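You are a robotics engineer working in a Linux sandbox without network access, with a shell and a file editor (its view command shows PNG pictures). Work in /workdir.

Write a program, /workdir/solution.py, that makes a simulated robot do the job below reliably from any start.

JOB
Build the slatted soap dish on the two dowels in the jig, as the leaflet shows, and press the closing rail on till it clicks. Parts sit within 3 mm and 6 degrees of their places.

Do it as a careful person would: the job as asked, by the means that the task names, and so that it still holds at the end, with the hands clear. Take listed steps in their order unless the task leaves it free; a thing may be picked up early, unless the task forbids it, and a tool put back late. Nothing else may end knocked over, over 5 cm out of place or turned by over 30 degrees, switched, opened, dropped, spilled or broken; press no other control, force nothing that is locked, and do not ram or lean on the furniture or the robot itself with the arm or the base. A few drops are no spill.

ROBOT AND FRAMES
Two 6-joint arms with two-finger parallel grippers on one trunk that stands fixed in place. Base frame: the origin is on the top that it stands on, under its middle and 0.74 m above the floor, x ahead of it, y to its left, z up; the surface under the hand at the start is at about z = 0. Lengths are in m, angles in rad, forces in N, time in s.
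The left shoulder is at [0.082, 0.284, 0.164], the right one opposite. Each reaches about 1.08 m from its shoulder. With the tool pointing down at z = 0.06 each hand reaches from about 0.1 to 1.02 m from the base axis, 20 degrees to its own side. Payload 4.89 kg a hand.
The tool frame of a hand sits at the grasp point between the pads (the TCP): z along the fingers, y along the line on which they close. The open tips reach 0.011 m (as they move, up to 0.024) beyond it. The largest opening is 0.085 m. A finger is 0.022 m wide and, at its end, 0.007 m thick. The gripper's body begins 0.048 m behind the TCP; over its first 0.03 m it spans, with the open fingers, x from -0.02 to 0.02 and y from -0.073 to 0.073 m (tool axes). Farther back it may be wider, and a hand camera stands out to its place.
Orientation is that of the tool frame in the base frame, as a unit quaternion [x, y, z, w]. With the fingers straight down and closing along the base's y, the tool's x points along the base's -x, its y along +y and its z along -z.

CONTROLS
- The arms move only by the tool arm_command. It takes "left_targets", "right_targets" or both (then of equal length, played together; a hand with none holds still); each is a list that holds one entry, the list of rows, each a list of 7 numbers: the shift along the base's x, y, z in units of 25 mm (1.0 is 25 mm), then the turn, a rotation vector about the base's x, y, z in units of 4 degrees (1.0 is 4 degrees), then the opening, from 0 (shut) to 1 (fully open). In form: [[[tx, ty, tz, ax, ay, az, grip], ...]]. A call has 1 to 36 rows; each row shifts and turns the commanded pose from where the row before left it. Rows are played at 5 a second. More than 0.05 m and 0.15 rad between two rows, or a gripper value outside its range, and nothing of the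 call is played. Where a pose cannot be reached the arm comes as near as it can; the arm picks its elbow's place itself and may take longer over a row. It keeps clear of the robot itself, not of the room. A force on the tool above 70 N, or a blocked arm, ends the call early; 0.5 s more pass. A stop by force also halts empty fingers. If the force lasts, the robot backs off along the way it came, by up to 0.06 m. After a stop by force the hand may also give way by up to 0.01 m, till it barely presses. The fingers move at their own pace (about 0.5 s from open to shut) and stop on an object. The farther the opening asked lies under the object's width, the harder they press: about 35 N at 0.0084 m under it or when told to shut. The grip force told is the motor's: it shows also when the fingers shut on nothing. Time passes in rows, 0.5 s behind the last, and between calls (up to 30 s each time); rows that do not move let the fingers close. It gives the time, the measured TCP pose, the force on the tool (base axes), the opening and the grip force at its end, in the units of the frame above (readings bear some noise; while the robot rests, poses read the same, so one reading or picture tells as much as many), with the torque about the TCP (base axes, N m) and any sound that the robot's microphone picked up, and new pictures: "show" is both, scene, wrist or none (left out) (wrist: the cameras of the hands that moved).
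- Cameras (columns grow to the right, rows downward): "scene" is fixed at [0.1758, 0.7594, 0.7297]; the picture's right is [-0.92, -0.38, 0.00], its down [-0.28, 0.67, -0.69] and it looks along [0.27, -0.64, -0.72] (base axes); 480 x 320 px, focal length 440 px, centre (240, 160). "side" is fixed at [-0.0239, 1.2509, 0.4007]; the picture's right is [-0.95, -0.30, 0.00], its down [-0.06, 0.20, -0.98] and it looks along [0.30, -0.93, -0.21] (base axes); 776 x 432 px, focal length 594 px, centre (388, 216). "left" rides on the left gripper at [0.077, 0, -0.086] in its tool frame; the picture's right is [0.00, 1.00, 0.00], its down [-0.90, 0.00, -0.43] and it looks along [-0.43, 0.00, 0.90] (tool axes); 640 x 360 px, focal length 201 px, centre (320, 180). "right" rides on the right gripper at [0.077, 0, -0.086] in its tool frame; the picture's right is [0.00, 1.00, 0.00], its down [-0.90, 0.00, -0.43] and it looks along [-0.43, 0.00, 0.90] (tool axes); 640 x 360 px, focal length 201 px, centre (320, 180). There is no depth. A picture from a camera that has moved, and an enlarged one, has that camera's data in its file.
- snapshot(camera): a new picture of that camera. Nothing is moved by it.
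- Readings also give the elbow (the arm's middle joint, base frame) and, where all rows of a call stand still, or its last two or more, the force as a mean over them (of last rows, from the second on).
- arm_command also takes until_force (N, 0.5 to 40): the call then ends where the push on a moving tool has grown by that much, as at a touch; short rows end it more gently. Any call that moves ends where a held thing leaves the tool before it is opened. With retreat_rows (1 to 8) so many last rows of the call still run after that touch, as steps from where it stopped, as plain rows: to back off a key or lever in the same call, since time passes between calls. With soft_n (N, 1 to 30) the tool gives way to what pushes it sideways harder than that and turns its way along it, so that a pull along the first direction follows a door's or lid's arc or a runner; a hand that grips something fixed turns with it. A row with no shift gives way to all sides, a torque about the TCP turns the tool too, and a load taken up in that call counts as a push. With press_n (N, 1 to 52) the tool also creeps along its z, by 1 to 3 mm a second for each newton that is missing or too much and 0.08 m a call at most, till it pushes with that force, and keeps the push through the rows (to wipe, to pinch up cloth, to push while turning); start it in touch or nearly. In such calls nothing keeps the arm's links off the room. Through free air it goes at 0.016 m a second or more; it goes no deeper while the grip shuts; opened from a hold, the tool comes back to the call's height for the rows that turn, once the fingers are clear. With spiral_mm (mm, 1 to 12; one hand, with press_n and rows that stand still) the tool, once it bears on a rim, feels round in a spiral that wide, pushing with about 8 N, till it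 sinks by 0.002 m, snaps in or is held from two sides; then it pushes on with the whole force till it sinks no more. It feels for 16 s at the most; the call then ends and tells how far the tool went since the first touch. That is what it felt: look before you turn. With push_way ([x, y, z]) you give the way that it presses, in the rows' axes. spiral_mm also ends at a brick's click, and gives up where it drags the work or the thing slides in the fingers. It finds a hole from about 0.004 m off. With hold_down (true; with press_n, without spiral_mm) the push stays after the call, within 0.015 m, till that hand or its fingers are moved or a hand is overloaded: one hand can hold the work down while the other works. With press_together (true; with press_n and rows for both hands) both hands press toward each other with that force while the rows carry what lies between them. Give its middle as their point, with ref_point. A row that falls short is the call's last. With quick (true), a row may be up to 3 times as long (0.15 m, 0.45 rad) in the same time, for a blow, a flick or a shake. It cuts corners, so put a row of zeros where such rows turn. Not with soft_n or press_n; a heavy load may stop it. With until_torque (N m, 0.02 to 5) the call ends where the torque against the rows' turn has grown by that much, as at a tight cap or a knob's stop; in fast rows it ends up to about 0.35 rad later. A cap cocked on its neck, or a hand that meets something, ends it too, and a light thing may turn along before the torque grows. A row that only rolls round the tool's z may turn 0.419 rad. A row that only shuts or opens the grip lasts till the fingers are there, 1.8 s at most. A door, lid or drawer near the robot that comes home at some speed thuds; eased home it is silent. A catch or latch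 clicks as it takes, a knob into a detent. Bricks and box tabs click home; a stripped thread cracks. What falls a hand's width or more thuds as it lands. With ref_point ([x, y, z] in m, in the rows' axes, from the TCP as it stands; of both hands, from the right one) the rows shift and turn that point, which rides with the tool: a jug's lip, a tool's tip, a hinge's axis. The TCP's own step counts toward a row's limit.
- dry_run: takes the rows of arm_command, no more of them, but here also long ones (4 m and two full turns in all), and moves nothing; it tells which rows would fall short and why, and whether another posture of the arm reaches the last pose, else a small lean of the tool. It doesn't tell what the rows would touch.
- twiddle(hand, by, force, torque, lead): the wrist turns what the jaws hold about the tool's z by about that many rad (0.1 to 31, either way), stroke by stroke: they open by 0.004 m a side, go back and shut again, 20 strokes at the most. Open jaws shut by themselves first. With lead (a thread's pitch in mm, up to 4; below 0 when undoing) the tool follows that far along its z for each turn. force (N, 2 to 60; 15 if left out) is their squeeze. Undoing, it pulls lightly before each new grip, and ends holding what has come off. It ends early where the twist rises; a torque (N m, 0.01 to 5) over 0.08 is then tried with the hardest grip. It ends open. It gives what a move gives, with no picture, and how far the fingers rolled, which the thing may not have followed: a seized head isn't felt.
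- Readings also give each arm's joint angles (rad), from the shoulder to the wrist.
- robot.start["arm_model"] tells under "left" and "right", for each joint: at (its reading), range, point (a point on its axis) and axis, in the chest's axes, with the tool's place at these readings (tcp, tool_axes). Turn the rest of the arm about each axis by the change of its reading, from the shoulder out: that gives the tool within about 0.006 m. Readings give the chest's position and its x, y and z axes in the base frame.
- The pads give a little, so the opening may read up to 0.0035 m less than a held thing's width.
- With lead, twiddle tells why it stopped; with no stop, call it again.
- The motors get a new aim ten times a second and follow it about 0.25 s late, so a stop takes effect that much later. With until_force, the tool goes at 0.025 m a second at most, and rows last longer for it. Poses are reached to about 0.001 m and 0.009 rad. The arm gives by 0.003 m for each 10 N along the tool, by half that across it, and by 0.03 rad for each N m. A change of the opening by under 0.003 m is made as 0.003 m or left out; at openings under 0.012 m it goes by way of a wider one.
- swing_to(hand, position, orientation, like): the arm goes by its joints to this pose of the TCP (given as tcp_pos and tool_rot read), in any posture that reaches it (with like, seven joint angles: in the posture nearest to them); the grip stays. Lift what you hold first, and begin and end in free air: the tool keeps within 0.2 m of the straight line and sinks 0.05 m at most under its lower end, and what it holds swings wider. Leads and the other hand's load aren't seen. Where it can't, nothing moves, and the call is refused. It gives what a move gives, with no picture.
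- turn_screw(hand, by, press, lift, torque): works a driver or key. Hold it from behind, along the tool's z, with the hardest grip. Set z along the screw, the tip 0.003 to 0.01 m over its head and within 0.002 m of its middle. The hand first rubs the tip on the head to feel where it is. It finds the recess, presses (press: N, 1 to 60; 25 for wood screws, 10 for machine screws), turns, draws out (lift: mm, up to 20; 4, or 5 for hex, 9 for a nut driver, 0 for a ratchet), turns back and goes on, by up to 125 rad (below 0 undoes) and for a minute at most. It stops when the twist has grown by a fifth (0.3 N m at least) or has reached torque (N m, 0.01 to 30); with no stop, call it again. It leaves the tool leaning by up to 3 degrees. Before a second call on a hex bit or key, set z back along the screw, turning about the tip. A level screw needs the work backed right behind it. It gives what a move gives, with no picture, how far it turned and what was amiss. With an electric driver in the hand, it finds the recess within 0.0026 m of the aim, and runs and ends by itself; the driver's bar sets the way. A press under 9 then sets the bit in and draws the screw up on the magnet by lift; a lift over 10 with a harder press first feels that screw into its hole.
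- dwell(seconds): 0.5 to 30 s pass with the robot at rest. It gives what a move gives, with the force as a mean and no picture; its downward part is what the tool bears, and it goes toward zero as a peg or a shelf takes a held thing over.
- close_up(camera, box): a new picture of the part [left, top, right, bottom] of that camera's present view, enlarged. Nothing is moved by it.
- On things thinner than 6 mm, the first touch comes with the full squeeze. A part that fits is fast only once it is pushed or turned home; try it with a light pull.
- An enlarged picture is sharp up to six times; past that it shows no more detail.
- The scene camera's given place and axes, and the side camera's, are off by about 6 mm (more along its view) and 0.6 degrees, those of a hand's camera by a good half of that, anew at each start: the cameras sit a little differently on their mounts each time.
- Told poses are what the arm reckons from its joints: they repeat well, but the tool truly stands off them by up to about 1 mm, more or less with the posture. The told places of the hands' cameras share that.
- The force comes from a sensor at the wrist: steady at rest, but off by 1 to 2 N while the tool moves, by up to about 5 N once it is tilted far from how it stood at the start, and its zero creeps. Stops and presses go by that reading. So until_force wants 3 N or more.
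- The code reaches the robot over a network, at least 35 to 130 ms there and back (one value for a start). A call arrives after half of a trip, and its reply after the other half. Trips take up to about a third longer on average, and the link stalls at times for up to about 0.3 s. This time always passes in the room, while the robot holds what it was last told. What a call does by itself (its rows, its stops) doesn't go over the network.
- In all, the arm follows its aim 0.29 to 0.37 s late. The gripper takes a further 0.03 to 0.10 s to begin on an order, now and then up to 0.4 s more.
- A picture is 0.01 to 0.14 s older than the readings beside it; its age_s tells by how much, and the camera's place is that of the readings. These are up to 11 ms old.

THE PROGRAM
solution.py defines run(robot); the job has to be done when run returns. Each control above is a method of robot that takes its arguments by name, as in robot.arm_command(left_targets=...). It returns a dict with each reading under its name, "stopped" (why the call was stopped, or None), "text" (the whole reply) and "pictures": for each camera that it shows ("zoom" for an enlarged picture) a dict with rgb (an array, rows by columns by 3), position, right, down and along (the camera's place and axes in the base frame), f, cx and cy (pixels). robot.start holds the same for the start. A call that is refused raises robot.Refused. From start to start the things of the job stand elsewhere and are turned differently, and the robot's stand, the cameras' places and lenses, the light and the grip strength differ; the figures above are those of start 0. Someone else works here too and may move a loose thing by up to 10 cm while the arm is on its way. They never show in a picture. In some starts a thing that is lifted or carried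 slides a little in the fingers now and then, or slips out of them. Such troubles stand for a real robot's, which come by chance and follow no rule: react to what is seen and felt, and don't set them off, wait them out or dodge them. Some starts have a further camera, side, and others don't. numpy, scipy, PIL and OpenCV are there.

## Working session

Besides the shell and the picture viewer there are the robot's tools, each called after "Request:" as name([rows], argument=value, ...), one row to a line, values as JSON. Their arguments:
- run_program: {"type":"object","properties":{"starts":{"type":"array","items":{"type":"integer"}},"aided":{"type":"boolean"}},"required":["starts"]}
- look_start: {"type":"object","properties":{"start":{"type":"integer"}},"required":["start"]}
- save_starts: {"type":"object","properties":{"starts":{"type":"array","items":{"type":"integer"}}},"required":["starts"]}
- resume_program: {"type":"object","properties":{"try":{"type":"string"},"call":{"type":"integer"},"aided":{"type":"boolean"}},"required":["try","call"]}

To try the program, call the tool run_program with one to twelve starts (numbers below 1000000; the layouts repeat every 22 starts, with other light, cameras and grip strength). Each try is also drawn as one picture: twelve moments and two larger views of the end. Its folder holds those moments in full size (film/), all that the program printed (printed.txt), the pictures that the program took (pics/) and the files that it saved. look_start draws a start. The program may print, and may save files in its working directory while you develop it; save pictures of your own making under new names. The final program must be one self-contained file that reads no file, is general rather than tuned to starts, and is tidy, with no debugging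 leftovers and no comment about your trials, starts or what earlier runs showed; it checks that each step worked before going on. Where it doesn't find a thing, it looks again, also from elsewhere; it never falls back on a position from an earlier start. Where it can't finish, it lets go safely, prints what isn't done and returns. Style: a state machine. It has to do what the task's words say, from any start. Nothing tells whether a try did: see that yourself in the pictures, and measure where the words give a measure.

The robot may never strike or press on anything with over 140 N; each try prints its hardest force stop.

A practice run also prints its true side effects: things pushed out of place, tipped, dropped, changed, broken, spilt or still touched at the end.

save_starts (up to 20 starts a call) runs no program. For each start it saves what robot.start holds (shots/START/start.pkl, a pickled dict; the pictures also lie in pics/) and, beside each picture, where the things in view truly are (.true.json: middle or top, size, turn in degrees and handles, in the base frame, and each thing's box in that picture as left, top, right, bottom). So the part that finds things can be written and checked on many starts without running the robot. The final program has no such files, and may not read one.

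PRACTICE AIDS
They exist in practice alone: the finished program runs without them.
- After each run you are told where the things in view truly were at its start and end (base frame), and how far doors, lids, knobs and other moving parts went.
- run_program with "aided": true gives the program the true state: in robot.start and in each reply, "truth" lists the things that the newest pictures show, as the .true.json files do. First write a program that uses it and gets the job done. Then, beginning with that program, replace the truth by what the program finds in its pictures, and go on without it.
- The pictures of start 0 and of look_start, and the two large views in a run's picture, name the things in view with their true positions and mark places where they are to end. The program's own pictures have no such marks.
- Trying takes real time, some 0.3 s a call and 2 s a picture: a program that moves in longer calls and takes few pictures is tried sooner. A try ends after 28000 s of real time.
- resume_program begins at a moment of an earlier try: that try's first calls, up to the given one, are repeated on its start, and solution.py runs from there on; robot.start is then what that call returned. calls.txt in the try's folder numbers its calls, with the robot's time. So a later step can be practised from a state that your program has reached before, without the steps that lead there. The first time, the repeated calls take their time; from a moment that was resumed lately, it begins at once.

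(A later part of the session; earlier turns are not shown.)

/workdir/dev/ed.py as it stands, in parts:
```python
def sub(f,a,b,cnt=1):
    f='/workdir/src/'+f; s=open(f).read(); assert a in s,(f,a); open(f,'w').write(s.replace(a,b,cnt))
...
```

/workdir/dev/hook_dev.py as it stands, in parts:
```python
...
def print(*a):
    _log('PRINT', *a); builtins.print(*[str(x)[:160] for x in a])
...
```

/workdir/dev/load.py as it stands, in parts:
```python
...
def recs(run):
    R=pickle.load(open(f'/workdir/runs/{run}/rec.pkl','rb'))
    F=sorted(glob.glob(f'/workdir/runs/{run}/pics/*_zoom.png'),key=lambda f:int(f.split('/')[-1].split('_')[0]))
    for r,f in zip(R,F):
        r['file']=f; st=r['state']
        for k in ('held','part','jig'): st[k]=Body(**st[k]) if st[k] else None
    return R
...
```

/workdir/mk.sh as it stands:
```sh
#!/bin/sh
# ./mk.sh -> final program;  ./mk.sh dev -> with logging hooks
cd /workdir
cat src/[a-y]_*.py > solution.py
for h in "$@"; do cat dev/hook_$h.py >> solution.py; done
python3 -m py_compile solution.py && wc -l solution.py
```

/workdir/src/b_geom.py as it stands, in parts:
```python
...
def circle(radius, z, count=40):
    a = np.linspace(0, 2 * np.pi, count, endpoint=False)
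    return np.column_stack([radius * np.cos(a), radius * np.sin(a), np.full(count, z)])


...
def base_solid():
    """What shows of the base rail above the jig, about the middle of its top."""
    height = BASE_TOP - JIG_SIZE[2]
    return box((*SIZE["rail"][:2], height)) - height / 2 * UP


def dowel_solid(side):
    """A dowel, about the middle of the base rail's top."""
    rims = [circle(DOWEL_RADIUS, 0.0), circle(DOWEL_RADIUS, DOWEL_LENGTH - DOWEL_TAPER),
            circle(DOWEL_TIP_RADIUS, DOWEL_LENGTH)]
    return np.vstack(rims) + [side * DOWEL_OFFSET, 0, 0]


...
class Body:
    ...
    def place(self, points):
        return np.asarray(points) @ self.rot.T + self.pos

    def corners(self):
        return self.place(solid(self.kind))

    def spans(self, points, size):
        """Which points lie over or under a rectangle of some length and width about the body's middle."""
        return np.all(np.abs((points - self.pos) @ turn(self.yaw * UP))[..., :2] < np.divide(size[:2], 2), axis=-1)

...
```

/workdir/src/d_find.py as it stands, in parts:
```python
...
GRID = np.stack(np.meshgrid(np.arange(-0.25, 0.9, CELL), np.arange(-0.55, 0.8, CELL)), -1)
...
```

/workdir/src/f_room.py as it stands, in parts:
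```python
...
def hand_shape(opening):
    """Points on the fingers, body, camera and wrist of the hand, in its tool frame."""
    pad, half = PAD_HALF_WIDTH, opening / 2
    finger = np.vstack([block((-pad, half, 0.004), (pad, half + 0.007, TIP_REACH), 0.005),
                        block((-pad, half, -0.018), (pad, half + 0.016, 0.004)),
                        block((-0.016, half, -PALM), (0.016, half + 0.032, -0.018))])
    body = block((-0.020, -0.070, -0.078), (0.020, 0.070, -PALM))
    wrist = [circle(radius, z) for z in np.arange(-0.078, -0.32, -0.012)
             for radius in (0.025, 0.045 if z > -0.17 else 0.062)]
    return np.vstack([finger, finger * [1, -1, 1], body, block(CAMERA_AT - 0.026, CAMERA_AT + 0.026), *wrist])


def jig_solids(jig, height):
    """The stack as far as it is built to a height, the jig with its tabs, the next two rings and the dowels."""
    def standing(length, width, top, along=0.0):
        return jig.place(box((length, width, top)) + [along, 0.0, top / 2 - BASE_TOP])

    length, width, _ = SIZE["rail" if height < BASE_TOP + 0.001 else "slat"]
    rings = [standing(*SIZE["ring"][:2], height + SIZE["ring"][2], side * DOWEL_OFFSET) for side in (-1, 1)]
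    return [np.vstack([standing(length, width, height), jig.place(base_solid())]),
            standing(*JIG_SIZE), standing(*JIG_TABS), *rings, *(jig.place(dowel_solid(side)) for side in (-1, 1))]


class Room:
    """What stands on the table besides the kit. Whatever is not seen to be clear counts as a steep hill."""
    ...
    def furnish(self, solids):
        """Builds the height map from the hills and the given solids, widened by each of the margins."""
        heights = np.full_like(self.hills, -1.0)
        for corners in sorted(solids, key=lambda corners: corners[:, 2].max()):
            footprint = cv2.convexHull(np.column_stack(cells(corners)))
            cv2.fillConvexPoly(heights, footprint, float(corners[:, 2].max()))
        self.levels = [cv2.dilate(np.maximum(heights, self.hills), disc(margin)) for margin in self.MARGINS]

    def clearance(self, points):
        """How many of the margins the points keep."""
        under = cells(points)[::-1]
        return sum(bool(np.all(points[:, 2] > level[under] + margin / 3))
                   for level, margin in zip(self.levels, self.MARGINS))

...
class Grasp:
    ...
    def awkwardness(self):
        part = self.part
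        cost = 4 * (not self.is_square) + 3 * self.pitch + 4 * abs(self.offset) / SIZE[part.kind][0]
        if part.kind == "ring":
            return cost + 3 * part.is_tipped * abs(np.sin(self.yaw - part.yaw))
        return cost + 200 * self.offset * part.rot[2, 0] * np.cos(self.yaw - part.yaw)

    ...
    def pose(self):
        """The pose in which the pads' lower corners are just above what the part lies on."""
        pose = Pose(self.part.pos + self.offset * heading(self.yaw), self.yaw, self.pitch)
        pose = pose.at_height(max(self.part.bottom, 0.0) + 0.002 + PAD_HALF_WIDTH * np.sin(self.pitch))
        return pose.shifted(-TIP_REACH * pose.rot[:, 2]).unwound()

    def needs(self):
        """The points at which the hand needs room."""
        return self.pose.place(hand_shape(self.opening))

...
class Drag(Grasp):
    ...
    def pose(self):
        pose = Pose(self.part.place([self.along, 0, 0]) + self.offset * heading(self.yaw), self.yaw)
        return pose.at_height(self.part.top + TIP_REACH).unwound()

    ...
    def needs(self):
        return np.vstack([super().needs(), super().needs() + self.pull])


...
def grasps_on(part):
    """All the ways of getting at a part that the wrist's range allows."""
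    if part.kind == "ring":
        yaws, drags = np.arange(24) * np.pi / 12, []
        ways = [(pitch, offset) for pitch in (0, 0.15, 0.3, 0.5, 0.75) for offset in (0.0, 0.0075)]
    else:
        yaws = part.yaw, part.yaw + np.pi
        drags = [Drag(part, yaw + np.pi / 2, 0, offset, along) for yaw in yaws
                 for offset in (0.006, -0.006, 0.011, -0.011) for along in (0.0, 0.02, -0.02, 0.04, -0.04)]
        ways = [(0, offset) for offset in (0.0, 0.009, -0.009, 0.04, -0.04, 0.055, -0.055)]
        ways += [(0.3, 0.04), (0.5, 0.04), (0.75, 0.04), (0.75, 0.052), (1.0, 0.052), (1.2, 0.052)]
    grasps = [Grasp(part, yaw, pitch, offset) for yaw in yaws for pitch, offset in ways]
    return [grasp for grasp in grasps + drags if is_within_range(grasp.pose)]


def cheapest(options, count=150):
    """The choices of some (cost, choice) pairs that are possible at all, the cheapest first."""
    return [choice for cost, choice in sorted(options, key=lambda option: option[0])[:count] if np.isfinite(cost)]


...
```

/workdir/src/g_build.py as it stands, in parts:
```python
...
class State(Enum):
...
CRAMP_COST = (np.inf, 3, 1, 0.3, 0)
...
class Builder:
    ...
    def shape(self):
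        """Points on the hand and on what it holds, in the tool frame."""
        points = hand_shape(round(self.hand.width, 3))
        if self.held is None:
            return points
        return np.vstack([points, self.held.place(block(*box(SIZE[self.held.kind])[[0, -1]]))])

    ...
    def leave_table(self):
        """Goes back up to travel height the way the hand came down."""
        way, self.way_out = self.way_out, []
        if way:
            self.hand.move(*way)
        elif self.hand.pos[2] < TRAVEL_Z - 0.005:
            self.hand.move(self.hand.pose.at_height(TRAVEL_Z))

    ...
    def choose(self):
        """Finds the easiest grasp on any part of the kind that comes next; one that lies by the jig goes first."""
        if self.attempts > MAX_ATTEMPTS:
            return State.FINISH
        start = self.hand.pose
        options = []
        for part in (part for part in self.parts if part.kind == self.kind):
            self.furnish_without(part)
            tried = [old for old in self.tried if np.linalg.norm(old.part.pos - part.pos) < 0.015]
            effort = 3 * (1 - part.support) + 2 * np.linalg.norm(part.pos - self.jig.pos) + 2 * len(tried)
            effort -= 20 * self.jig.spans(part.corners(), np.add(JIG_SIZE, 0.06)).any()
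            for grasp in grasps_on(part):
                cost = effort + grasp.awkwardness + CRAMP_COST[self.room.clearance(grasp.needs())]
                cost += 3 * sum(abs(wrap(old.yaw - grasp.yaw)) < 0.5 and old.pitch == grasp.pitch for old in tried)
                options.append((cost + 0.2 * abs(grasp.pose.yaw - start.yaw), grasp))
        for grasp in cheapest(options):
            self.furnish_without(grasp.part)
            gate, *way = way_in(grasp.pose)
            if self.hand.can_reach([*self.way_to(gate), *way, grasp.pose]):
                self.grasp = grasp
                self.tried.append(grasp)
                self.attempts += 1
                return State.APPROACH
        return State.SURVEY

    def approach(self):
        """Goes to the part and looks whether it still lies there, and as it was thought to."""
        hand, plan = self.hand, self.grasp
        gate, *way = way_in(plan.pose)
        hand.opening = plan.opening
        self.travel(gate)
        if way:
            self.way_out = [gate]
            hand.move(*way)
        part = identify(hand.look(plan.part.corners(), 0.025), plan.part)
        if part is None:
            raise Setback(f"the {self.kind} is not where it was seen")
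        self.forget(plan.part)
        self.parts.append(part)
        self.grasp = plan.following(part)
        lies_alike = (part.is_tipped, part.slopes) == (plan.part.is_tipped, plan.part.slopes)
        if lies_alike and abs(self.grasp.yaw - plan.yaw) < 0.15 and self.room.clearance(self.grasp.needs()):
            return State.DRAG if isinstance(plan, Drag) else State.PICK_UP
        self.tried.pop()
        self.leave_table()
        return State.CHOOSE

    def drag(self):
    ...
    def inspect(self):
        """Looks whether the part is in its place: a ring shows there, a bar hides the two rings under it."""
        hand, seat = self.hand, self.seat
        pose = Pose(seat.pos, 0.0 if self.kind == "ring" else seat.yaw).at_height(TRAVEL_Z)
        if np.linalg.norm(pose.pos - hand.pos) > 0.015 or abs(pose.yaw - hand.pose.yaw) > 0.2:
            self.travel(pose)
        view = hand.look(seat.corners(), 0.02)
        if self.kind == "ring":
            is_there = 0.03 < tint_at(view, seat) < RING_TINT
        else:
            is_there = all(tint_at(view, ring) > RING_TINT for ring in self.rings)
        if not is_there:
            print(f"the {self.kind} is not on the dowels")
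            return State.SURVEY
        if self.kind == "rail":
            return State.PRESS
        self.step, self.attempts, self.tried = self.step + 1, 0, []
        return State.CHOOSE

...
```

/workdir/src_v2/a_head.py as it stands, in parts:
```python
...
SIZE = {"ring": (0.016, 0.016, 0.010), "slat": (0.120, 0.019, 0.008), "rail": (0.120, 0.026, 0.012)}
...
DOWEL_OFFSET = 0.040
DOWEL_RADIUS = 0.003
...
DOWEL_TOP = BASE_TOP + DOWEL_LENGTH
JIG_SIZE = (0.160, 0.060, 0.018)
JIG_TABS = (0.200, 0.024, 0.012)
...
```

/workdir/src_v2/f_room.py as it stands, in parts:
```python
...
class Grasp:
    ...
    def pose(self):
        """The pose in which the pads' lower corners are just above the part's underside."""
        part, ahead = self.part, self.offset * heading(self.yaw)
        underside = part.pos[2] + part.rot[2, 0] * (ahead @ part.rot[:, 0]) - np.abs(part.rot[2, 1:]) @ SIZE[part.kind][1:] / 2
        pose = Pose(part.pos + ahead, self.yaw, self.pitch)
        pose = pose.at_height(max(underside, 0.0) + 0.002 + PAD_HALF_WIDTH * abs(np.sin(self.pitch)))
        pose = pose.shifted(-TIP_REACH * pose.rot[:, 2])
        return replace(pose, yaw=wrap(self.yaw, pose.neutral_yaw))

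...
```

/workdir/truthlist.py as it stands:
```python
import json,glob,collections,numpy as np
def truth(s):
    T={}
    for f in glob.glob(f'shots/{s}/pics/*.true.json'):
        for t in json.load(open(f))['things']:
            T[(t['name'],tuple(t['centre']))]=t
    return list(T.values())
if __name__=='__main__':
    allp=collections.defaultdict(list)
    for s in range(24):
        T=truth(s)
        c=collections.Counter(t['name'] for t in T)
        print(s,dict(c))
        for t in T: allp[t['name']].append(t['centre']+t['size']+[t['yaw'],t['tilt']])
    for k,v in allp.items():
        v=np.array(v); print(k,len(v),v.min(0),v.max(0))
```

```bash
cd /workdir && cat dev/hook_dev.py dev/hook_chaos.py dev/lg.sh dev/t_m.py dev/load.py dev/ed.py
```

```text
# ---- dev hooks (not part of the final program)
import builtins, pickle, traceback, time as _time
_LOG = open('log.txt', 'w'); _REC = []
def _log(*a):
    builtins.print(*a, file=_LOG, flush=True)
def print(*a):
    _log('PRINT', *a); builtins.print(*[str(x)[:160] for x in a])
np.set_printoptions(precision=2, suppress=True, linewidth=200)
def _b(p):
    return None if p is None else '%s %s yaw %.1f tilt %.1f sup %.2f' % (p.kind, np.round(p.pos * 1e3, 2), np.degrees(p.yaw), np.degrees(np.arccos(min(1, abs(p.rot[2, 2])))), p.support)
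class _Spy:
    def __init__(s, robot): s._r = robot; s.start = robot.start; s.Refused = robot.Refused; s.n = 0; s.last = robot.start
    def __getattr__(s, name):
        f = getattr(s._r, name)
        def call(**k):
            r = f(**k); s.n += 1
            if name == 'arm_command':
                h = 'left' if 'left_targets' in k else 'right'; s.last = r
                extra = {a: b for a, b in k.items() if a not in (h + '_targets', 'show')}
                t = r['text']; snd = [l for l in t.split('\n') if l.startswith('heard')]
                _log('  #%d t%.1f %s n=%d' % (s.n, r['time'], h[0], len(k[h + '_targets'][0])), extra or '', np.array(r[h + '_tcp_pos']) * 1e3, 'F', r[h + '_force'], 'w', r[h + '_grip_width'], (r['stopped'] or '')[:110], snd or '')
            elif name == 'dry_run':
                if not r['text'].startswith('every'): _log('  #%d dry' % s.n, r['text'][:110].replace('\n', ' '))
            elif name == 'close_up':
                p = dict(r['pictures']['zoom']); _log('  #%d pic %d' % (s.n, len(_REC)))
                _REC.append(dict(n=s.n, state=_STATE[0], pic=p, box=k['box'], read={a: b for a, b in s.last.items() if a not in ('pictures', 'truth', 'arm_model')}))
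            return r
        return call
_STATE = [None]; _T0 = _time.time()
def _wrap_state(name):
    f = getattr(Builder, name)
    def g(self):
        _STATE[0] = (name, self.step, self.held, self.grasp, self.hand.mount, self.jig)
        _log('==', name, 'step', self.step, 'att', self.attempts)
        try:
            return f(self)
        finally:
            if name == 'search_jig': [_log('   ', _b(p), 'bottom %.1f' % (p.bottom * 1e3)) for p in self.parts if np.linalg.norm(p.pos - self.jig.pos) < .15]
            if name == 'survey': _log('   jig', _b(self.jig)); [_log('   ', _b(p)) for p in self.parts]
            if name == 'measure_jig': _log('   jig', _b(self.jig), 'mount', self.hand.mount[:3] * 1e3, np.degrees(self.hand.mount[3:]))
            if name in ('choose', 'approach') and self.grasp: _log('   ', type(self.grasp).__name__, _b(self.grasp.part), 'yaw %.0f pitch %.2f off %.3f' % (np.degrees(self.grasp.pose.yaw), self.grasp.pitch, self.grasp.offset))
    setattr(Builder, name, g)
for _s in State:
    if _s is not State.DONE: _wrap_state(_s.name.lower())
_see = Builder.see_held
def _see2(self, *a, **k):
    r = _see(self, *a, **k); _log('    held', _b(self.held), '-> seen', _b(r)); return r
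Builder.see_held = _see2
_settle = Hand.settle
def _settle2(self, pos, rot):
    _settle(self, pos, rot); _log('    settle err', (pos - self.pos) * 1e3, np.degrees(turn_between(rot, self.rot)))
Hand.settle = _settle2
_tint = tint_at
def tint_at(view, ring):
    t = _tint(view, ring); _log('    TINT %.3f' % t); return t
def run(robot):
    b = Builder(_Spy(robot))
    try:
        b.run()
    except Exception:
        print(traceback.format_exc()[-150:]); _log(traceback.format_exc())
    finally:
        _log('END t', b.hand.reading['time'], 'step', b.step, 'pressed', b.pressed, 'real', round(_time.time() - _T0))
        for r in _REC:
            r['pic']['rgb'] = None
            n, st, held, g, mount, jig = r['state']
            d = lambda x: None if x is None else dict(x.__dict__)
            r['state'] = dict(name=n, step=st, held=d(held), part=d(g.part) if g else None, mount=mount, jig=d(jig))
        pickle.dump(_REC, open('rec.pkl', 'wb'))

# dev only: staged drops near the jig
_rng = np.random.default_rng()
_aim = Builder.aim
def _aim2(self):
    global _rng
    if not hasattr(self, 'drops'): self.drops = {}; _rng = np.random.default_rng(int(abs(self.robot.start['left_tcp_pos'][1]) * 1e4) + CHAOS_SEED)
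    if self.drops.get(self.step, 0) < (1 if self.kind == 'ring' else 2) and _rng.uniform() < CHAOS_P[self.kind]:
        self.drops[self.step] = self.drops.get(self.step, 0) + 1
        pose = self.seated_pose().at_height(TRAVEL_Z)
        pose = pose.shifted([_rng.uniform(-.04, .04), _rng.uniform(-.03, .03), 0])
        if self.kind != 'ring': pose.yaw += _rng.uniform(-.6, .6)
        self.travel(pose)
        self.hand.opening = self.grasp.opening
        self.hand.play([self.hand.row(_rng.normal(size=3) * [.004, .004, 0])] * 2)
        _log('CHAOS drop', self.kind, (pose.pos - self.jig.pos) * 1e3); self.held = None; self.hand.set_opening(0.03)
        raise Setback('staged drop')
    return _aim(self)
Builder.aim = _aim2
CHAOS_SEED = 0; CHAOS_P = dict(ring=.5, slat=.7, rail=.7)
#!/bin/sh
# compact log: lg.sh run from-pattern count
awk -v p="$2" '$0~p{c=1} c' runs/$1/log.txt | grep -vE "dry|^    (ring|slat|rail) \[.*sup [0-9.]+$|jig jig|settle" | awk '/== (survey|search_jig)/{s=1; print; next} /^==/{s=0} s&&/^  #/&&!/pic/{next} s&&/pic/{printf "p%s ", $3; next} {print}' | sed -E 's/; the commanded.*//; s/stopped in row ([0-9]+) \(left hand\): the force on the tool changed by/STOP\1/; s/  +/ /g' | cut -c1-135 | head -$3
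exec(open('dev/load.py').read())
# usage: t_m.py run:idx run:idx ...
ims=[]
for a in sys.argv[1:]:
    run,i=a.split(':'); R=recs(run); r=R[int(i)]; v=view_of(r); st=r['state']
    b=st['part'] if st['name']=='approach' else hand_of(r).into_base_frame(st['held']) if st['held'] else None
    ims.append(draw(r,v,[b],text=a+' '+st['name']))
mont(ims,2 if len(ims)<7 else 3,'/tmp/m.png',1.0 if len(ims)<7 else .7)
import pickle,glob,time,sys
sys.path.insert(0,'/workdir')
from mont import mont
for _f in sorted(glob.glob('/workdir/src/[a-y]_*.py')): exec(compile(open(_f).read(),_f,'exec'))
np.set_printoptions(precision=2,suppress=True,linewidth=150)
def recs(run):
    R=pickle.load(open(f'/workdir/runs/{run}/rec.pkl','rb'))
    F=sorted(glob.glob(f'/workdir/runs/{run}/pics/*_zoom.png'),key=lambda f:int(f.split('/')[-1].split('_')[0]))
    for r,f in zip(R,F):
        r['file']=f; st=r['state']
        for k in ('held','part','jig'): st[k]=Body(**st[k]) if st[k] else None
    return R
def view_of(r):
    p=dict(r['pic']); p['rgb']=cv2.imread(r['file'])[...,::-1].copy()
    return View(p,r['state']['mount'])
def hand_of(r):
    class Rb: start=r['read']
    h=Hand(Rb,'left'); h.mount=r['state']['mount']
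    p=r['pic']; h.rot=Rotation.from_matrix(np.column_stack([p['right'],p['down'],p['along']])@CAMERA_AXES.T).as_matrix(); h.pos=p['position']-h.rot@CAMERA_AT
    return h
def draw(r,v,bodies=(),edges=None,text=''):
    im=cv2.imread(r['file'])
    for b,c in zip(bodies,[(0,255,0),(255,0,255),(255,255,0)]*20):
        if b is None: continue
        px=v.camera.project(b.corners()); cv2.polylines(im,[np.round(px[hull_of(px)]*16).astype(np.int32)],True,c,1,cv2.LINE_AA,4)
    if edges is not None:
        for f,c in zip(edges.found,edges.clear): cv2.circle(im,tuple(int(x) for x in np.round(f)),1,(0,255,255) if c else (0,0,255),-1)
    cv2.putText(im,text,(3,14),0,.5,(0,255,255)); return im
def sub(f,a,b,cnt=1):
    f='/workdir/src/'+f; s=open(f).read(); assert a in s,(f,a); open(f,'w').write(s.replace(a,b,cnt))
def between(f,a,b,new):
    f='/workdir/src/'+f; s=open(f).read(); i=s.index(a); j=s.index(b,i) if b else len(s); open(f,'w').write(s[:i]+new+s[j:])
```

```bash
cd /workdir && grep -nE "PRINT|END" runs/019_start3/log.txt | cut -c1-120 | tail -30; python3 dev/t_m.py 019_start3:59 019_start3:66 019_start12:38 019_start12:69
```

```text
495:PRINT pick_up, part 5: the fingers met something on their way down
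533:PRINT pick_up, part 5: the fingers met something on their way down
572:PRINT pick_up, part 5: the fingers met something on their way down
617:PRINT aim, part 5: staged drop
736:PRINT pick_up, part 7: the fingers met something on their way down
772:PRINT pick_up, part 7: the fingers met something on their way down
808:PRINT pick_up, part 7: the fingers met something on their way down
859:PRINT aim, part 7: staged drop
923:PRINT pick_up, part 8: the fingers met something on their way down
958:PRINT pick_up, part 8: the fingers met something on their way down
994:PRINT pick_up, part 8: the fingers met something on their way down
1036:PRINT aim, part 8: staged drop
1068:PRINT pick_up, part 8: the fingers met something on their way down
1158:PRINT aim, part 9: staged drop
1207:PRINT pick_up, part 9: the fingers did not close on the slat
1281:PRINT aim, part 9: staged drop
1290:PRINT the fingertips find no slat in its place
1354:PRINT pick_up, part 10: the fingers met something on their way down
1387:PRINT pick_up, part 10: the fingers met something on their way down
1421:PRINT pick_up, part 10: the fingers met something on their way down
1485:PRINT pick_up, part 11: the fingers met something on their way down
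1517:PRINT pick_up, part 11: the fingers met something on their way down
1549:PRINT pick_up, part 11: the fingers met something on their way down
1581:PRINT pick_up, part 11: the fingers met something on their way down
1617:PRINT approach, part 11: the ring is not where it was seen
1679:PRINT aim, part 11: staged drop
1711:PRINT pick_up, part 11: the fingers met something on their way down
2097:PRINT approach, part 12: the slat is not where it was seen
2118:PRINT not done: slat, ring, ring, rail not fixed on the dowels
2120:END t 1986.3 step 11 pressed False real 3071
```

View /tmp/m.png

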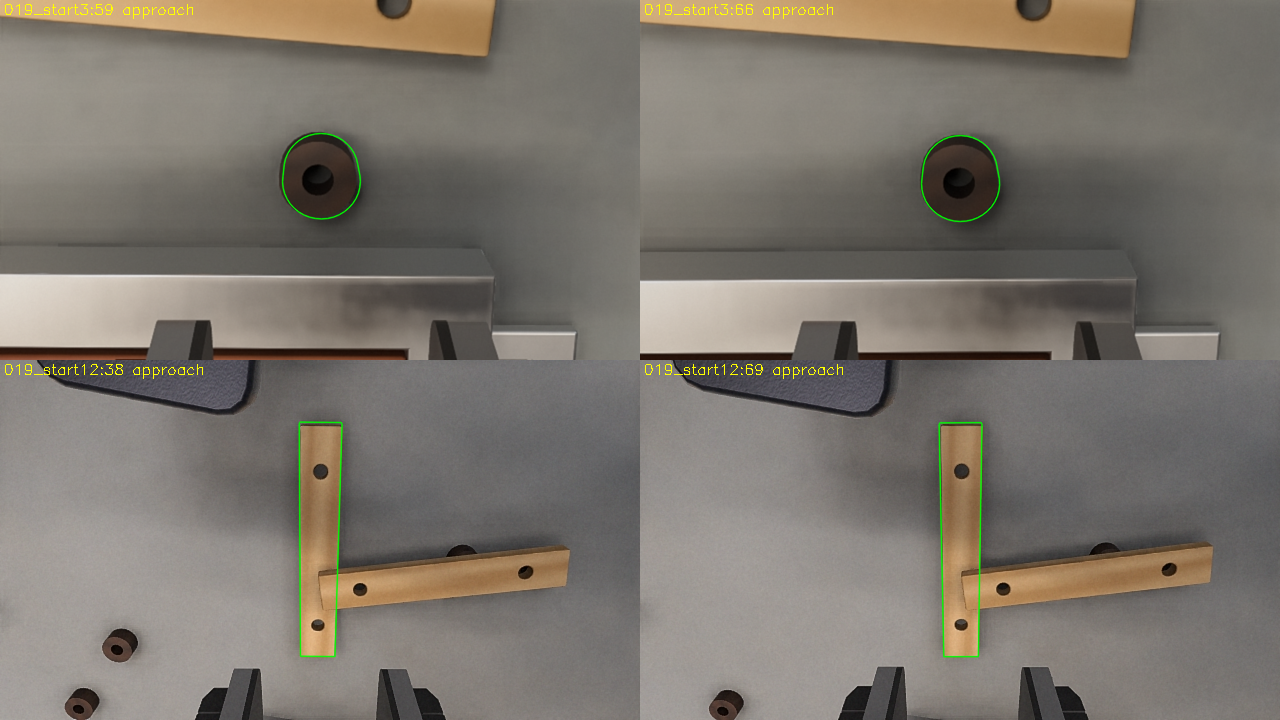

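```bash
cd /workdir && for r in runs/009* runs/010* runs/011* runs/012* runs/013* runs/014* runs/015* runs/016* runs/017*; do echo "$r: $(grep -E "PRINT" $r/log.txt 2>/dev/null | grep -v built | cut -c7-70 | head -4 | tr '\n' ';')"; done | cut -c1-260
```

```text
runs/009_start0: 
runs/009_start1: 
runs/009_start10: 
runs/009_start11: 
runs/009_start2: 
runs/009_start3: 
runs/009_start4: 
runs/009_start5: 
runs/009_start6: 
runs/009_start7: 
runs/009_start8: 
runs/009_start9: 
runs/010_start8: 
runs/011_start0: the ring has slid in the fingers;the slat has slid in the fingers;approach, part 3: the slat is not where it was seen;approach, part 3: the slat is not where it was seen;
runs/012_start0: time: 431.8;time: 434.5;time: 437.2;time: 439.9;
runs/013_start1: pick_up, part 12: stopped in row 4 (left hand): the held thing l;the slat has slid in the fingers;the rail has slid in the fingers;the rail has slid in the fingers;
runs/013_start2: approach, part 13: the ring is not where it was seen;
runs/013_start3: the slat has slid in the fingers;the slat has slid in the fingers;thread, part 10: the ring does not go down to its place;approach, part 10: the ring is not where it was seen;
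runs/013_start4: the slat has slid in the fingers;set_down, part 6: stopped in row 3 (left hand): the held thing l;aim, part 11: stopped in row 12 (left hand): the held thing left;the slat has slid in the fingers;
runs/013_start5: thread, part 7: the ring does not go down to its place;the rail has slid in the fingers;
runs/013_start6: measure_jig, part 1: stopped in row 14 (left hand): the arm was ;no rail can be found or reached;not put on: rail;not done: the closing rail has not clicked home;
runs/014_start0: 
runs/015_start4: pick_up, part 6: stopped in row 4 (left hand): the held thing le;pick_up, part 9: stopped in row 4 (left hand): the held thing le;the ring has slid in the fingers;
runs/015_start6: approach, part 7: the ring is not where it was seen;aim, part 10: stopped in row 11 (left hand): the held thing left;approach, part 14: the ring is not where it was seen;approach, part 14: the ring is not where it was seen;
runs/016_start12: aim, part 3: staged drop;aim, part 3: staged drop;pick_up, part 5: the fingers did not close on the ring;aim, part 6: staged drop;
runs/016_start3: aim, part 3: staged drop;aim, part 3: staged drop;pick_up, part 3: the slat does not sit squarely in the fingers;aim, part 4: staged drop;
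runs/016_start7: aim, part 1: staged drop;pick_up, part 3: the fingers did not close on the slat;aim, part 3: staged drop;aim, part 3: staged drop;
runs/016_start8: aim, part 2: staged drop;the ring is not on the dowels;aim, part 3: staged drop;the slat is not on the dowels;
runs/017_start116: pick_up, part 9: the slat does not sit squarely in the fingers;the ring has slid in the fingers;
runs/017_start117: the ring has slid in the fingers;
runs/017_start118: 
runs/017_start119: approach, part 5: the ring is not where it was seen;
runs/017_start120: approach, part 1: the ring is not where it was seen;
runs/017_start121: 
runs/017_start122: approach, part 4: the ring is not where it was seen;
runs/017_start124: 
```

```bash
cd /workdir && grep -nE "PRINT|END" runs/019_start12/log.txt | cut -c1-120 | tail -32; cat dev/t_str.py; cat dev/t_sur.py
```

```text
147:PRINT aim, part 3: staged drop
189:PRINT pick_up, part 3: the fingers met something on their way down
234:PRINT aim, part 3: staged drop
386:PRINT pick_up, part 6: the fingers met something on their way down
425:PRINT pick_up, part 6: the fingers met something on their way down
464:PRINT pick_up, part 6: the fingers met something on their way down
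513:PRINT aim, part 6: staged drop
608:PRINT aim, part 6: staged drop
703:PRINT aim, part 7: staged drop
812:PRINT the slat has slid in the fingers
836:PRINT aim, part 9: staged drop
892:PRINT pick_up, part 9: the fingers met something on their way down
998:PRINT aim, part 11: staged drop
1143:PRINT aim, part 12: staged drop
1225:PRINT pick_up, part 12: stopped in row 4 (left hand): the held thing left the tool; the commanded pose is now the m
1261:PRINT aim, part 12: staged drop
1308:PRINT the slat has slid in the fingers
1366:PRINT aim, part 13: staged drop
1474:PRINT aim, part 15: staged drop
1544:PRINT the soap dish is built
1546:END t 1294.9 step 14 pressed True real 1958
exec(open('dev/load.py').read())
def bb(p): return '%s %s yaw %.0f slope %.0f %s bottom %.1f sup %.2f'%(p.kind,np.round(p.pos*1e3),np.degrees(p.yaw),np.degrees(np.arcsin(p.rot[2,0])),'TIPPED' if p.is_tipped else '',p.bottom*1e3,p.support)
ims=[]
for a in sys.argv[1:]:
    run,i=a.split(':'); R=recs(run); r=R[int(i)]; v=view_of(r); st=r['state']; step=st['step']; kind=LEAFLET_ORDER[step]
    h=BASE_TOP+step//3*0.018; t=time.time()
    if st['name']=='search_jig': S=distinct(find_strays(v,kind,st['jig'],jig_solids(st['jig'],h)[0]))
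    else: S=[p for p in [identify(v,st['part'])] if p]
    print(a,'%.1fs'%(time.time()-t),[bb(p) for p in S]); ims.append(draw(r,v,S,text=a))
mont(ims,2 if len(ims)<7 else 3,'/tmp/m.png',1.0 if len(ims)<7 else .66)
exec(open('dev/load.py').read())
import truthlist
for run in sys.argv[1:]:
    R=recs(run); s=int(run.split('start')[1])%22; mount=R[-1]['state']['mount']; jig=R[-1]['state']['jig']
    T=[(n,np.array(p)) for n,p in TRUTH(s)] if False else None
    pics=[r for r in R if r['state']['name']=='survey' and r['state']['step']==0][:6]
    t=time.time(); C=[]
    for k,r in enumerate(pics):
        r['state']['mount']=mount; v=view_of(r); tb=bare_table(v)
        for p in find_parts(v,tb,lambda c:True):
            if not jig.spans(p.pos,JIG_SIZE): C.append((p,p.support+table_around(v,tb,p,solid(p.kind),.01),k))
    ok=[p for p,e,k in C if e>(1.45 if p.lies_level else 1.7)]
    D=distinct(ok); best=lambda p:max(e for q,e,k in C if is_same(p,q))
    rej=[(p,e,k) for p,e,k in C if not any(is_same(p,q) for q in D)]
    print(run,'%.0fs'%(time.time()-t),[sum(p.kind==k for p in D) for k in SIZE],'min ev %.2f'%min(best(p) for p in D),'odd',[(p.kind,np.round(p.pos*1e3).tolist(),round(p.support,2)) for p in D if not p.lies_level],'rej',[(p.kind,np.round(p.pos*1e3).tolist(),round(float(e),2)) for p,e,k in rej])
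```

```bash
cd /workdir && cp -r src src_v3 && python3 - <<'E'
exec(open('/workdir/dev/ed.py').read())
sub('f_room.py','''    wrist = [circle(radius, z) for z in np.arange(-0.078, -0.32, -0.012)
             for radius in (0.025, 0.045 if z > -0.17 else 0.062)]
''','''    wrist = [circle(radius, -0.078) for radius in (0.024, 0.031, 0.038)]
    wrist += [circle(0.045 if z > -0.17 else 0.062, z) for z in np.arange(-0.078, -0.32, -0.008)]
''')
sub('f_room.py','''    rings = [standing(*SIZE["ring"][:2], height + SIZE["ring"][2], side * DOWEL_OFFSET) for side in (-1, 1)]
    return [np.vstack([standing(length, width, height), jig.place(base_solid())]),
            standing(*JIG_SIZE), standing(*JIG_TABS), *rings, *(jig.place(dowel_solid(side)) for side in (-1, 1))]
''','''    stack = np.vstack([standing(length, width, height), jig.place(base_solid())])
    posts = [standing(side, side, top, along) for along in (-DOWEL_OFFSET, DOWEL_OFFSET)
             for side, top in ((SIZE["ring"][0], height + SIZE["ring"][2]), (3 * DOWEL_RADIUS, DOWEL_TOP))]
    return [stack, standing(*JIG_SIZE), standing(*JIG_TABS), *posts]
''')
sub('f_room.py','3 * self.pitch + 4','3 * abs(self.pitch) + 4')
sub('f_room.py','PAD_HALF_WIDTH * np.sin(self.pitch))','PAD_HALF_WIDTH * abs(np.sin(self.pitch)))')
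sub('f_room.py','for pitch in (0, 0.15, 0.3, 0.5, 0.75) for','for pitch in (0, -0.15, 0.15, -0.3, 0.3, 0.5, 0.75) for')
# failed grasps are remembered across steps
sub('g_build.py','''        self.leave_table()
        self.surveys = 0
        return State.AIM''','''        self.tried.pop()
        self.leave_table()
        self.surveys = 0
        return State.AIM''')
sub('g_build.py','self.step, self.attempts, self.tried = self.step + 1, 0, []','self.step, self.attempts = self.step + 1, 0')
sub('g_build.py','''            effort -= 20 * self.jig.spans(part.corners(), np.add(JIG_SIZE, 0.06)).any()
''','''            if len(tried) < 4 and self.jig.spans(part.corners(), np.add(JIG_SIZE, 0.06)).any():
                effort -= 20
''')
sub('g_build.py','cost += 3 * sum(abs(wrap','cost += 5 * sum(abs(wrap')
E
python3 - <<'E'
exec(open('dev/load.py').read())
R=recs('019_start3'); r=R[59]; st=r['state']; jig=st['jig']; part=st['part']
room=Room(); room.hills=np.full(GRID.shape[:2],-1,np.float32)
room.furnish(jig_solids(jig,0.038))
print(len(hand_shape(0.029)))
t=time.time()
O=[(g.awkwardness+CRAMP_COST[room.clearance(g.needs())],g) for g in grasps_on(part)]
print(time.time()-t)
for g in cheapest(O,8): print(round(np.degrees(g.pose.yaw)),g.pitch,g.offset,room.clearance(g.needs()))
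print(part.pos,jig.pos)
E
```

```text
2968
0.5322155952453613
0 -0.15 0.0 1
0 -0.3 0.0 1
-165 0.5 0.0075 2
-165 0.75 0.0075 2
-165 0.75 0.0 1
-150 0.5 0.0075 1
-150 0.75 0.0075 1
[0.23 0.21 0.01] [0.28 0.17 0.02]
```

```bash
cd /workdir && ./mk.sh dev
```

```text
1495 solution.py
```

Request:
run_program(starts=[110,111,112,113,114,115,123])

```text
start 110: the program ran to its end; ended at 517 s after 335 calls; force stops 0; side effects: none; picture: runs/020_start110/film.png
truly, at the start (base frame, m): spacer ring middle [0.26, 0.006, 0.005], turned -118.0 degrees; spacer ring middle [0.345, -0.055, 0.005], turned 82.0 degrees; dish slat middle [0.204, 0.193, 0.004], turned -124.0 degrees; spacer ring middle [0.449, 0.156, 0.005], turned 40.0 degrees; spacer ring middle [0.394, 0.112, 0.005], turned -3.0 degrees; dish slat middle [0.07, 0.215, 0.004], turned -85.0 degrees; spacer ring middle [0.408, 0.193, 0.005], turned 75.0 degrees; spacer ring middle [0.218, 0.057, 0.005], turned 61.0 degrees; dish slat middle [0.302, 0.321, 0.004], turned -80.0 degrees; spacer ring middle [0.288, -0.058, 0.005], turned -123.0 degrees; spacer ring middle [0.155, 0.043, 0.005], turned 119.0 degrees; dish slat middle [0.435, 0.295, 0.004], turned 121.0 degrees; spacer ring middle [0.183, -0.127, 0.005], turned -33.0 degrees; spacer ring middle [0.389, -0.172, 0.005], turned -5.0 degrees; closing rail middle [0.457, 0.005, 0.006], turned -63.0 degrees; leaflet middle [0.614, 0.141, 0.133], turned -89.0 degrees
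truly, at the end (base frame, m): spacer ring middle [0.329, 0.16, 0.043], turned -9.0 degrees; spacer ring middle [0.329, 0.16, 0.061], turned 171.0 degrees; dish slat middle [0.329, 0.119, 0.034], turned 90.0 degrees; spacer ring middle [0.328, 0.08, 0.061], turned 11.0 degrees; spacer ring middle [0.328, 0.159, 0.025], turned 175.0 degrees; dish slat middle [0.328, 0.119, 0.087], turned -90.0 degrees; spacer ring middle [0.328, 0.08, 0.043], turned 90.0 degrees; spacer ring middle [0.328, 0.079, 0.025], turned 73.0 degrees; dish slat middle [0.328, 0.12, 0.069], turned -90.0 degrees; spacer ring middle [0.328, 0.16, 0.078], turned -33.0 degrees; spacer ring middle [0.328, 0.08, 0.078], turned 115.0 degrees; dish slat middle [0.328, 0.12, 0.052], turned 90.0 degrees; spacer ring middle [0.328, 0.079, 0.096], turned -8.0 degrees; spacer ring middle [0.328, 0.16, 0.096], turned 101.0 degrees; closing rail middle [0.328, 0.12, 0.109], turned -90.0 degrees; dowelled rail middle [0.328, 0.12, 0.059], turned -90.0 degrees
the soap dish is built

start 111: the program ran to its end; ended at 563 s after 363 calls; force stops 0; side effects: none; picture: runs/020_start111/film.png
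truly, at the start (base frame, m): spacer ring middle [0.317, -0.065, 0.005], turned -164.0 degrees; spacer ring middle [0.208, 0.019, 0.005], turned -50.0 degrees; dish slat middle [0.429, 0.427, 0.004], turned 90.0 degrees; spacer ring middle [0.396, -0.061, 0.005], turned 67.0 degrees; spacer ring middle [0.31, -0.147, 0.005], turned -23.0 degrees; dish slat middle [0.458, 0.147, 0.004], turned -99.0 degrees; spacer ring middle [0.161, 0.06, 0.005], turned 127.0 degrees; spacer ring middle [0.183, 0.159, 0.005], turned 119.0 degrees; dish slat middle [0.261, 0.111, 0.004], turned -114.0 degrees; spacer ring middle [0.424, 0.06, 0.005], turned -86.0 degrees; spacer ring middle [0.257, -0.036, 0.005], turned 1.0 degrees; dish slat middle [0.433, 0.265, 0.004], turned 147.0 degrees; spacer ring middle [0.457, -0.085, 0.005], turned -74.0 degrees; spacer ring middle [0.445, 0.022, 0.005], turned 31.0 degrees; closing rail middle [0.251, 0.323, 0.006], turned -3.0 degrees; leaflet middle [0.618, 0.148, 0.133], turned -91.0 degrees
truly, at the end (base frame, m): spacer ring middle [0.329, 0.08, 0.061], turned -160.0 degrees; spacer ring middle [0.329, 0.079, 0.025], turned -54.0 degrees; dish slat middle [0.329, 0.119, 0.087], turned 90.0 degrees; spacer ring middle [0.329, 0.079, 0.078], turned 67.0 degrees; spacer ring middle [0.328, 0.079, 0.096], turned 36.0 degrees; dish slat middle [0.329, 0.12, 0.069], turned 90.0 degrees; spacer ring middle [0.329, 0.159, 0.025], turned 115.0 degrees; dish slat middle [0.329, 0.119, 0.034], turned 90.0 degrees; spacer ring middle [0.329, 0.159, 0.078], turned -24.0 degrees; spacer ring middle [0.329, 0.159, 0.043], turned 93.0 degrees; dish slat middle [0.329, 0.119, 0.052], turned 90.0 degrees; spacer ring middle [0.328, 0.159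, 0.096], turned 20.0 degrees; spacer ring middle [0.329, 0.159, 0.061], turned 110.0 degrees; closing rail middle [0.328, 0.12, 0.109], turned -90.0 degrees; dowelled rail middle [0.328, 0.12, 0.059], turned -90.0 degrees; leaflet middle [0.618, 0.148, 0.133], turned -91.0 degrees
pick_up, part 15: stopped in row 4 (left hand): the held thing left the tool; the commanded pose is now the measured one
the soap dish is built

start 112: the program ran to its end; ended at 606 s after 372 calls; force stops 0; side effects: none; picture: runs/020_start112/film.png
truly, at the start (base frame, m): spacer ring middle [0.282, -0.082, 0.005], turned 91.0 degrees; spacer ring middle [0.339, -0.158, 0.005], turned -179.0 degrees; dish slat middle [0.076, 0.229, 0.004], turned 118.0 degrees; spacer ring middle [0.445, -0.145, 0.005], turned 9.0 degrees; spacer ring middle [0.25, -0.027, 0.005], turned -162.0 degrees; dish slat middle [0.256, 0.293, 0.004], turned 172.0 degrees; spacer ring middle [0.429, 0.148, 0.005], turned -150.0 degrees; spacer ring middle [0.464, 0.096, 0.005], turned -106.0 degrees; dish slat middle [0.229, 0.112, 0.004], turned -141.0 degrees; spacer ring middle [0.123, 0.02, 0.005], turned 81.0 degrees; spacer ring middle [0.137, -0.025, 0.005], turned 52.0 degrees; dish slat middle [0.375, 0.404, 0.004], turned -36.0 degrees; spacer ring middle [0.495, -0.125, 0.005], turned -62.0 degrees; spacer ring middle [0.325, -0.036, 0.005], turned 59.0 degrees; closing rail middle [0.373, 0.263, 0.006], turned -80.0 degrees; leaflet middle [0.627, 0.076, 0.133], turned -91.0 degrees
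truly, at the end (base frame, m): spacer ring middle [0.329, 0.159, 0.061], turned -178.0 degrees; spacer ring middle [0.328, 0.159, 0.096], turned -90.0 degrees; dish slat middle [0.328, 0.12, 0.087], turned 90.0 degrees; spacer ring middle [0.329, 0.079, 0.061], turned 10.0 degrees; spacer ring middle [0.329, 0.079, 0.043], turned -172.0 degrees; dish slat middle [0.329, 0.119, 0.069], turned 90.0 degrees; spacer ring middle [0.329, 0.159, 0.043], turned -67.0 degrees; spacer ring middle [0.328, 0.16, 0.025], turned 82.0 degrees; dish slat middle [0.329, 0.119, 0.034], turned 90.0 degrees; spacer ring middle [0.329, 0.159, 0.078], turned 171.0 degrees; spacer ring middle [0.329, 0.08, 0.078], turned 53.0 degrees; dish slat middle [0.329, 0.119, 0.052], turned -90.0 degrees; spacer ring middle [0.329, 0.079, 0.096], turned -88.0 degrees; spacer ring middle [0.328, 0.079, 0.025], turned 80.0 degrees; closing rail middle [0.328, 0.12, 0.109], turned -90.0 degrees; dowelled rail middle [0.328, 0.12, 0.059], turned -90.0 degrees
pick_up, part 1: the fingers did not close on the ring
the soap dish is built

start 113: the program ran to its end; ended at 570 s after 352 calls; force stops 0; side effects: none; picture: runs/020_start113/film.png
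truly, at the start (base frame, m): spacer ring middle [0.361, 0.205, 0.005], turned -22.0 degrees; spacer ring middle [0.236, -0.038, 0.005], turned 154.0 degrees; dish slat middle [0.21, 0.445, 0.004], turned -154.0 degrees; spacer ring middle [0.357, 0.353, 0.005], turned 84.0 degrees; spacer ring middle [0.194, 0.03, 0.005], turned -175.0 degrees; dish slat middle [0.081, 0.26, 0.004], turned -29.0 degrees; spacer ring middle [0.39, 0.279, 0.005], turned -39.0 degrees; spacer ring middle [0.362, 0.073, 0.005], turned -97.0 degrees; dish slat middle [0.308, 0.391, 0.004], turned -103.0 degrees; spacer ring middle [0.37, 0.125, 0.005], turned -162.0 degrees; spacer ring middle [0.404, 0.193, 0.005], turned 12.0 degrees; dish slat middle [0.472, 0.452, 0.004], turned -81.0 degrees; spacer ring middle [0.319, 0.008, 0.005], turned -177.0 degrees; closing rail middle [0.177, 0.124, 0.006], turned 84.0 degrees; leaflet middle [0.583, 0.161, 0.133], turned -89.0 degrees; dowelled rail middle [0.278, 0.17, 0.059], turned -90.0 degrees
truly, at the end (base frame, m): spacer ring middle [0.278, 0.21, 0.096], turned 115.0 degrees; spacer ring middle [0.278, 0.209, 0.078], turned -114.0 degrees; dish slat middle [0.278, 0.17, 0.069], turned 90.0 degrees; spacer ring middle [0.279, 0.129, 0.061], turned 84.0 degrees; spacer ring middle [0.279, 0.21, 0.061], turned -101.0 degrees; dish slat middle [0.278, 0.169, 0.087], turned -90.0 degrees; spacer ring middle [0.279, 0.13, 0.025], turned -38.0 degrees; spacer ring middle [0.279, 0.209, 0.025], turned -98.0 degrees; dish slat middle [0.278, 0.17, 0.034], turned 90.0 degrees; spacer ring middle [0.278, 0.209, 0.043], turned -23.0 degrees; spacer ring middle [0.278, 0.13, 0.078], turned 23.0 degrees; dish slat middle [0.278, 0.17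, 0.052], turned -90.0 degrees; spacer ring middle [0.278, 0.13, 0.043], turned -176.0 degrees; closing rail middle [0.278, 0.17, 0.109], turned -90.0 degrees; dowelled rail middle [0.278, 0.17, 0.059], turned -90.0 degrees; leaflet middle [0.583, 0.161, 0.133], turned -89.0 degrees
the soap dish is built

start 114: the simulator could not run this start; take another

start 115: the program ran to its end; ended at 596 s after 386 calls; force stops 0; side effects: none; picture: runs/020_start115/film.png
truly, at the start (base frame, m): spacer ring middle [0.311, -0.118, 0.005], turned -57.0 degrees; spacer ring middle [0.442, -0.178, 0.005], turned 53.0 degrees; dish slat middle [0.167, 0.271, 0.004], turned 124.0 degrees; spacer ring middle [0.298, 0.186, 0.005], turned -136.0 degrees; spacer ring middle [0.144, -0.081, 0.005], turned 86.0 degrees; dish slat middle [0.002, 0.169, 0.004], turned -64.0 degrees; spacer ring middle [0.102, 0.058, 0.005], turned -33.0 degrees; spacer ring middle [0.177, -0.163, 0.005], turned -53.0 degrees; dish slat middle [0.253, 0.297, 0.004], turned 83.0 degrees; spacer ring middle [0.363, 0.25, 0.005], turned -148.0 degrees; spacer ring middle [0.274, -0.106, 0.005], turned -108.0 degrees; dish slat middle [0.351, 0.386, 0.004], turned -1.0 degrees; spacer ring middle [0.389, -0.103, 0.005], turned 131.0 degrees; spacer ring middle [0.051, -0.135, 0.005], turned -134.0 degrees; closing rail middle [0.325, -0.013, 0.006], turned -80.0 degrees; leaflet middle [0.521, 0.063, 0.133], turned -88.0 degrees
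truly, at the end (base frame, m): spacer ring middle [0.228, 0.11, 0.078], turned 31.0 degrees; spacer ring middle [0.228, 0.03, 0.096], turned -7.0 degrees; dish slat middle [0.229, 0.07, 0.087], turned 90.0 degrees; spacer ring middle [0.228, 0.109, 0.025], turned -137.0 degrees; spacer ring middle [0.228, 0.109, 0.096], turned 40.0 degrees; dish slat middle [0.229, 0.069, 0.034], turned -90.0 degrees; spacer ring middle [0.229, 0.029, 0.043], turned -32.0 degrees; spacer ring middle [0.228, 0.029, 0.078], turned -54.0 degrees; dish slat middle [0.228, 0.07, 0.069], turned -90.0 degrees; spacer ring middle [0.229, 0.03, 0.025], turned -155.0 degrees; spacer ring middle [0.228, 0.109, 0.061], turned -93.0 degrees; dish slat middle [0.228, 0.069, 0.052], turned -90.0 degrees; spacer ring middle [0.228, 0.029, 0.061], turned 131.0 degrees; spacer ring middle [0.229, 0.109, 0.043], turned -5.0 degrees; closing rail middle [0.228, 0.07, 0.109], turned -90.0 degrees; dowelled rail middle [0.228, 0.07, 0.059], turned -90.0 degrees
the soap dish is built

start 123: the program ran to its end; ended at 514 s after 336 calls; force stops 0; side effects: none; picture: runs/020_start123/film.png
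truly, at the start (base frame, m): spacer ring middle [0.444, -0.038, 0.005], turned -53.0 degrees; spacer ring middle [0.254, 0.075, 0.005], turned -45.0 degrees; dish slat middle [0.056, 0.169, 0.004], turned 142.0 degrees; spacer ring middle [0.313, -0.027, 0.005], turned 2.0 degrees; spacer ring middle [0.436, 0.002, 0.005], turned 114.0 degrees; dish slat middle [0.346, 0.41, 0.004], turned -89.0 degrees; spacer ring middle [0.205, 0.176, 0.005], turned -143.0 degrees; spacer ring middle [0.49, -0.019, 0.005], turned -158.0 degrees; dish slat middle [0.268, 0.206, 0.004], turned -79.0 degrees; spacer ring middle [0.196, 0.126, 0.005], turned 40.0 degrees; spacer ring middle [0.32, -0.134, 0.005], turned -23.0 degrees; dish slat middle [0.266, 0.403, 0.004], turned 123.0 degrees; spacer ring middle [0.403, -0.072, 0.005], turned 96.0 degrees; spacer ring middle [0.206, -0.013, 0.005], turned 165.0 degrees; closing rail middle [0.433, 0.125, 0.006], turned -120.0 degrees; display soap middle [0.638, 0.445, 0.037], turned -81.0 degrees
truly, at the end (base frame, m): spacer ring middle [0.329, 0.08, 0.078], turned -55.0 degrees; spacer ring middle [0.329, 0.16, 0.025], turned -43.0 degrees; dish slat middle [0.328, 0.119, 0.052], turned 90.0 degrees; spacer ring middle [0.328, 0.079, 0.043], turned 1.0 degrees; spacer ring middle [0.328, 0.159, 0.061], turned -157.0 degrees; dish slat middle [0.328, 0.119, 0.069], turned -90.0 degrees; spacer ring middle [0.329, 0.079, 0.025], turned -142.0 degrees; spacer ring middle [0.328, 0.08, 0.096], turned -158.0 degrees; dish slat middle [0.328, 0.119, 0.034], turned -90.0 degrees; spacer ring middle [0.328, 0.16, 0.043], turned 130.0 degrees; spacer ring middle [0.329, 0.159, 0.096], turned 68.0 degrees; dish slat middle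 [0.328, 0.12, 0.087], turned 89.0 degrees; spacer ring middle [0.328, 0.16, 0.078], turned -174.0 degrees; spacer ring middle [0.328, 0.079, 0.061], turned 155.0 degrees; closing rail middle [0.328, 0.12, 0.109], turned 90.0 degrees; dowelled rail middle [0.328, 0.12, 0.059], turned -90.0 degrees
the soap dish is built
```

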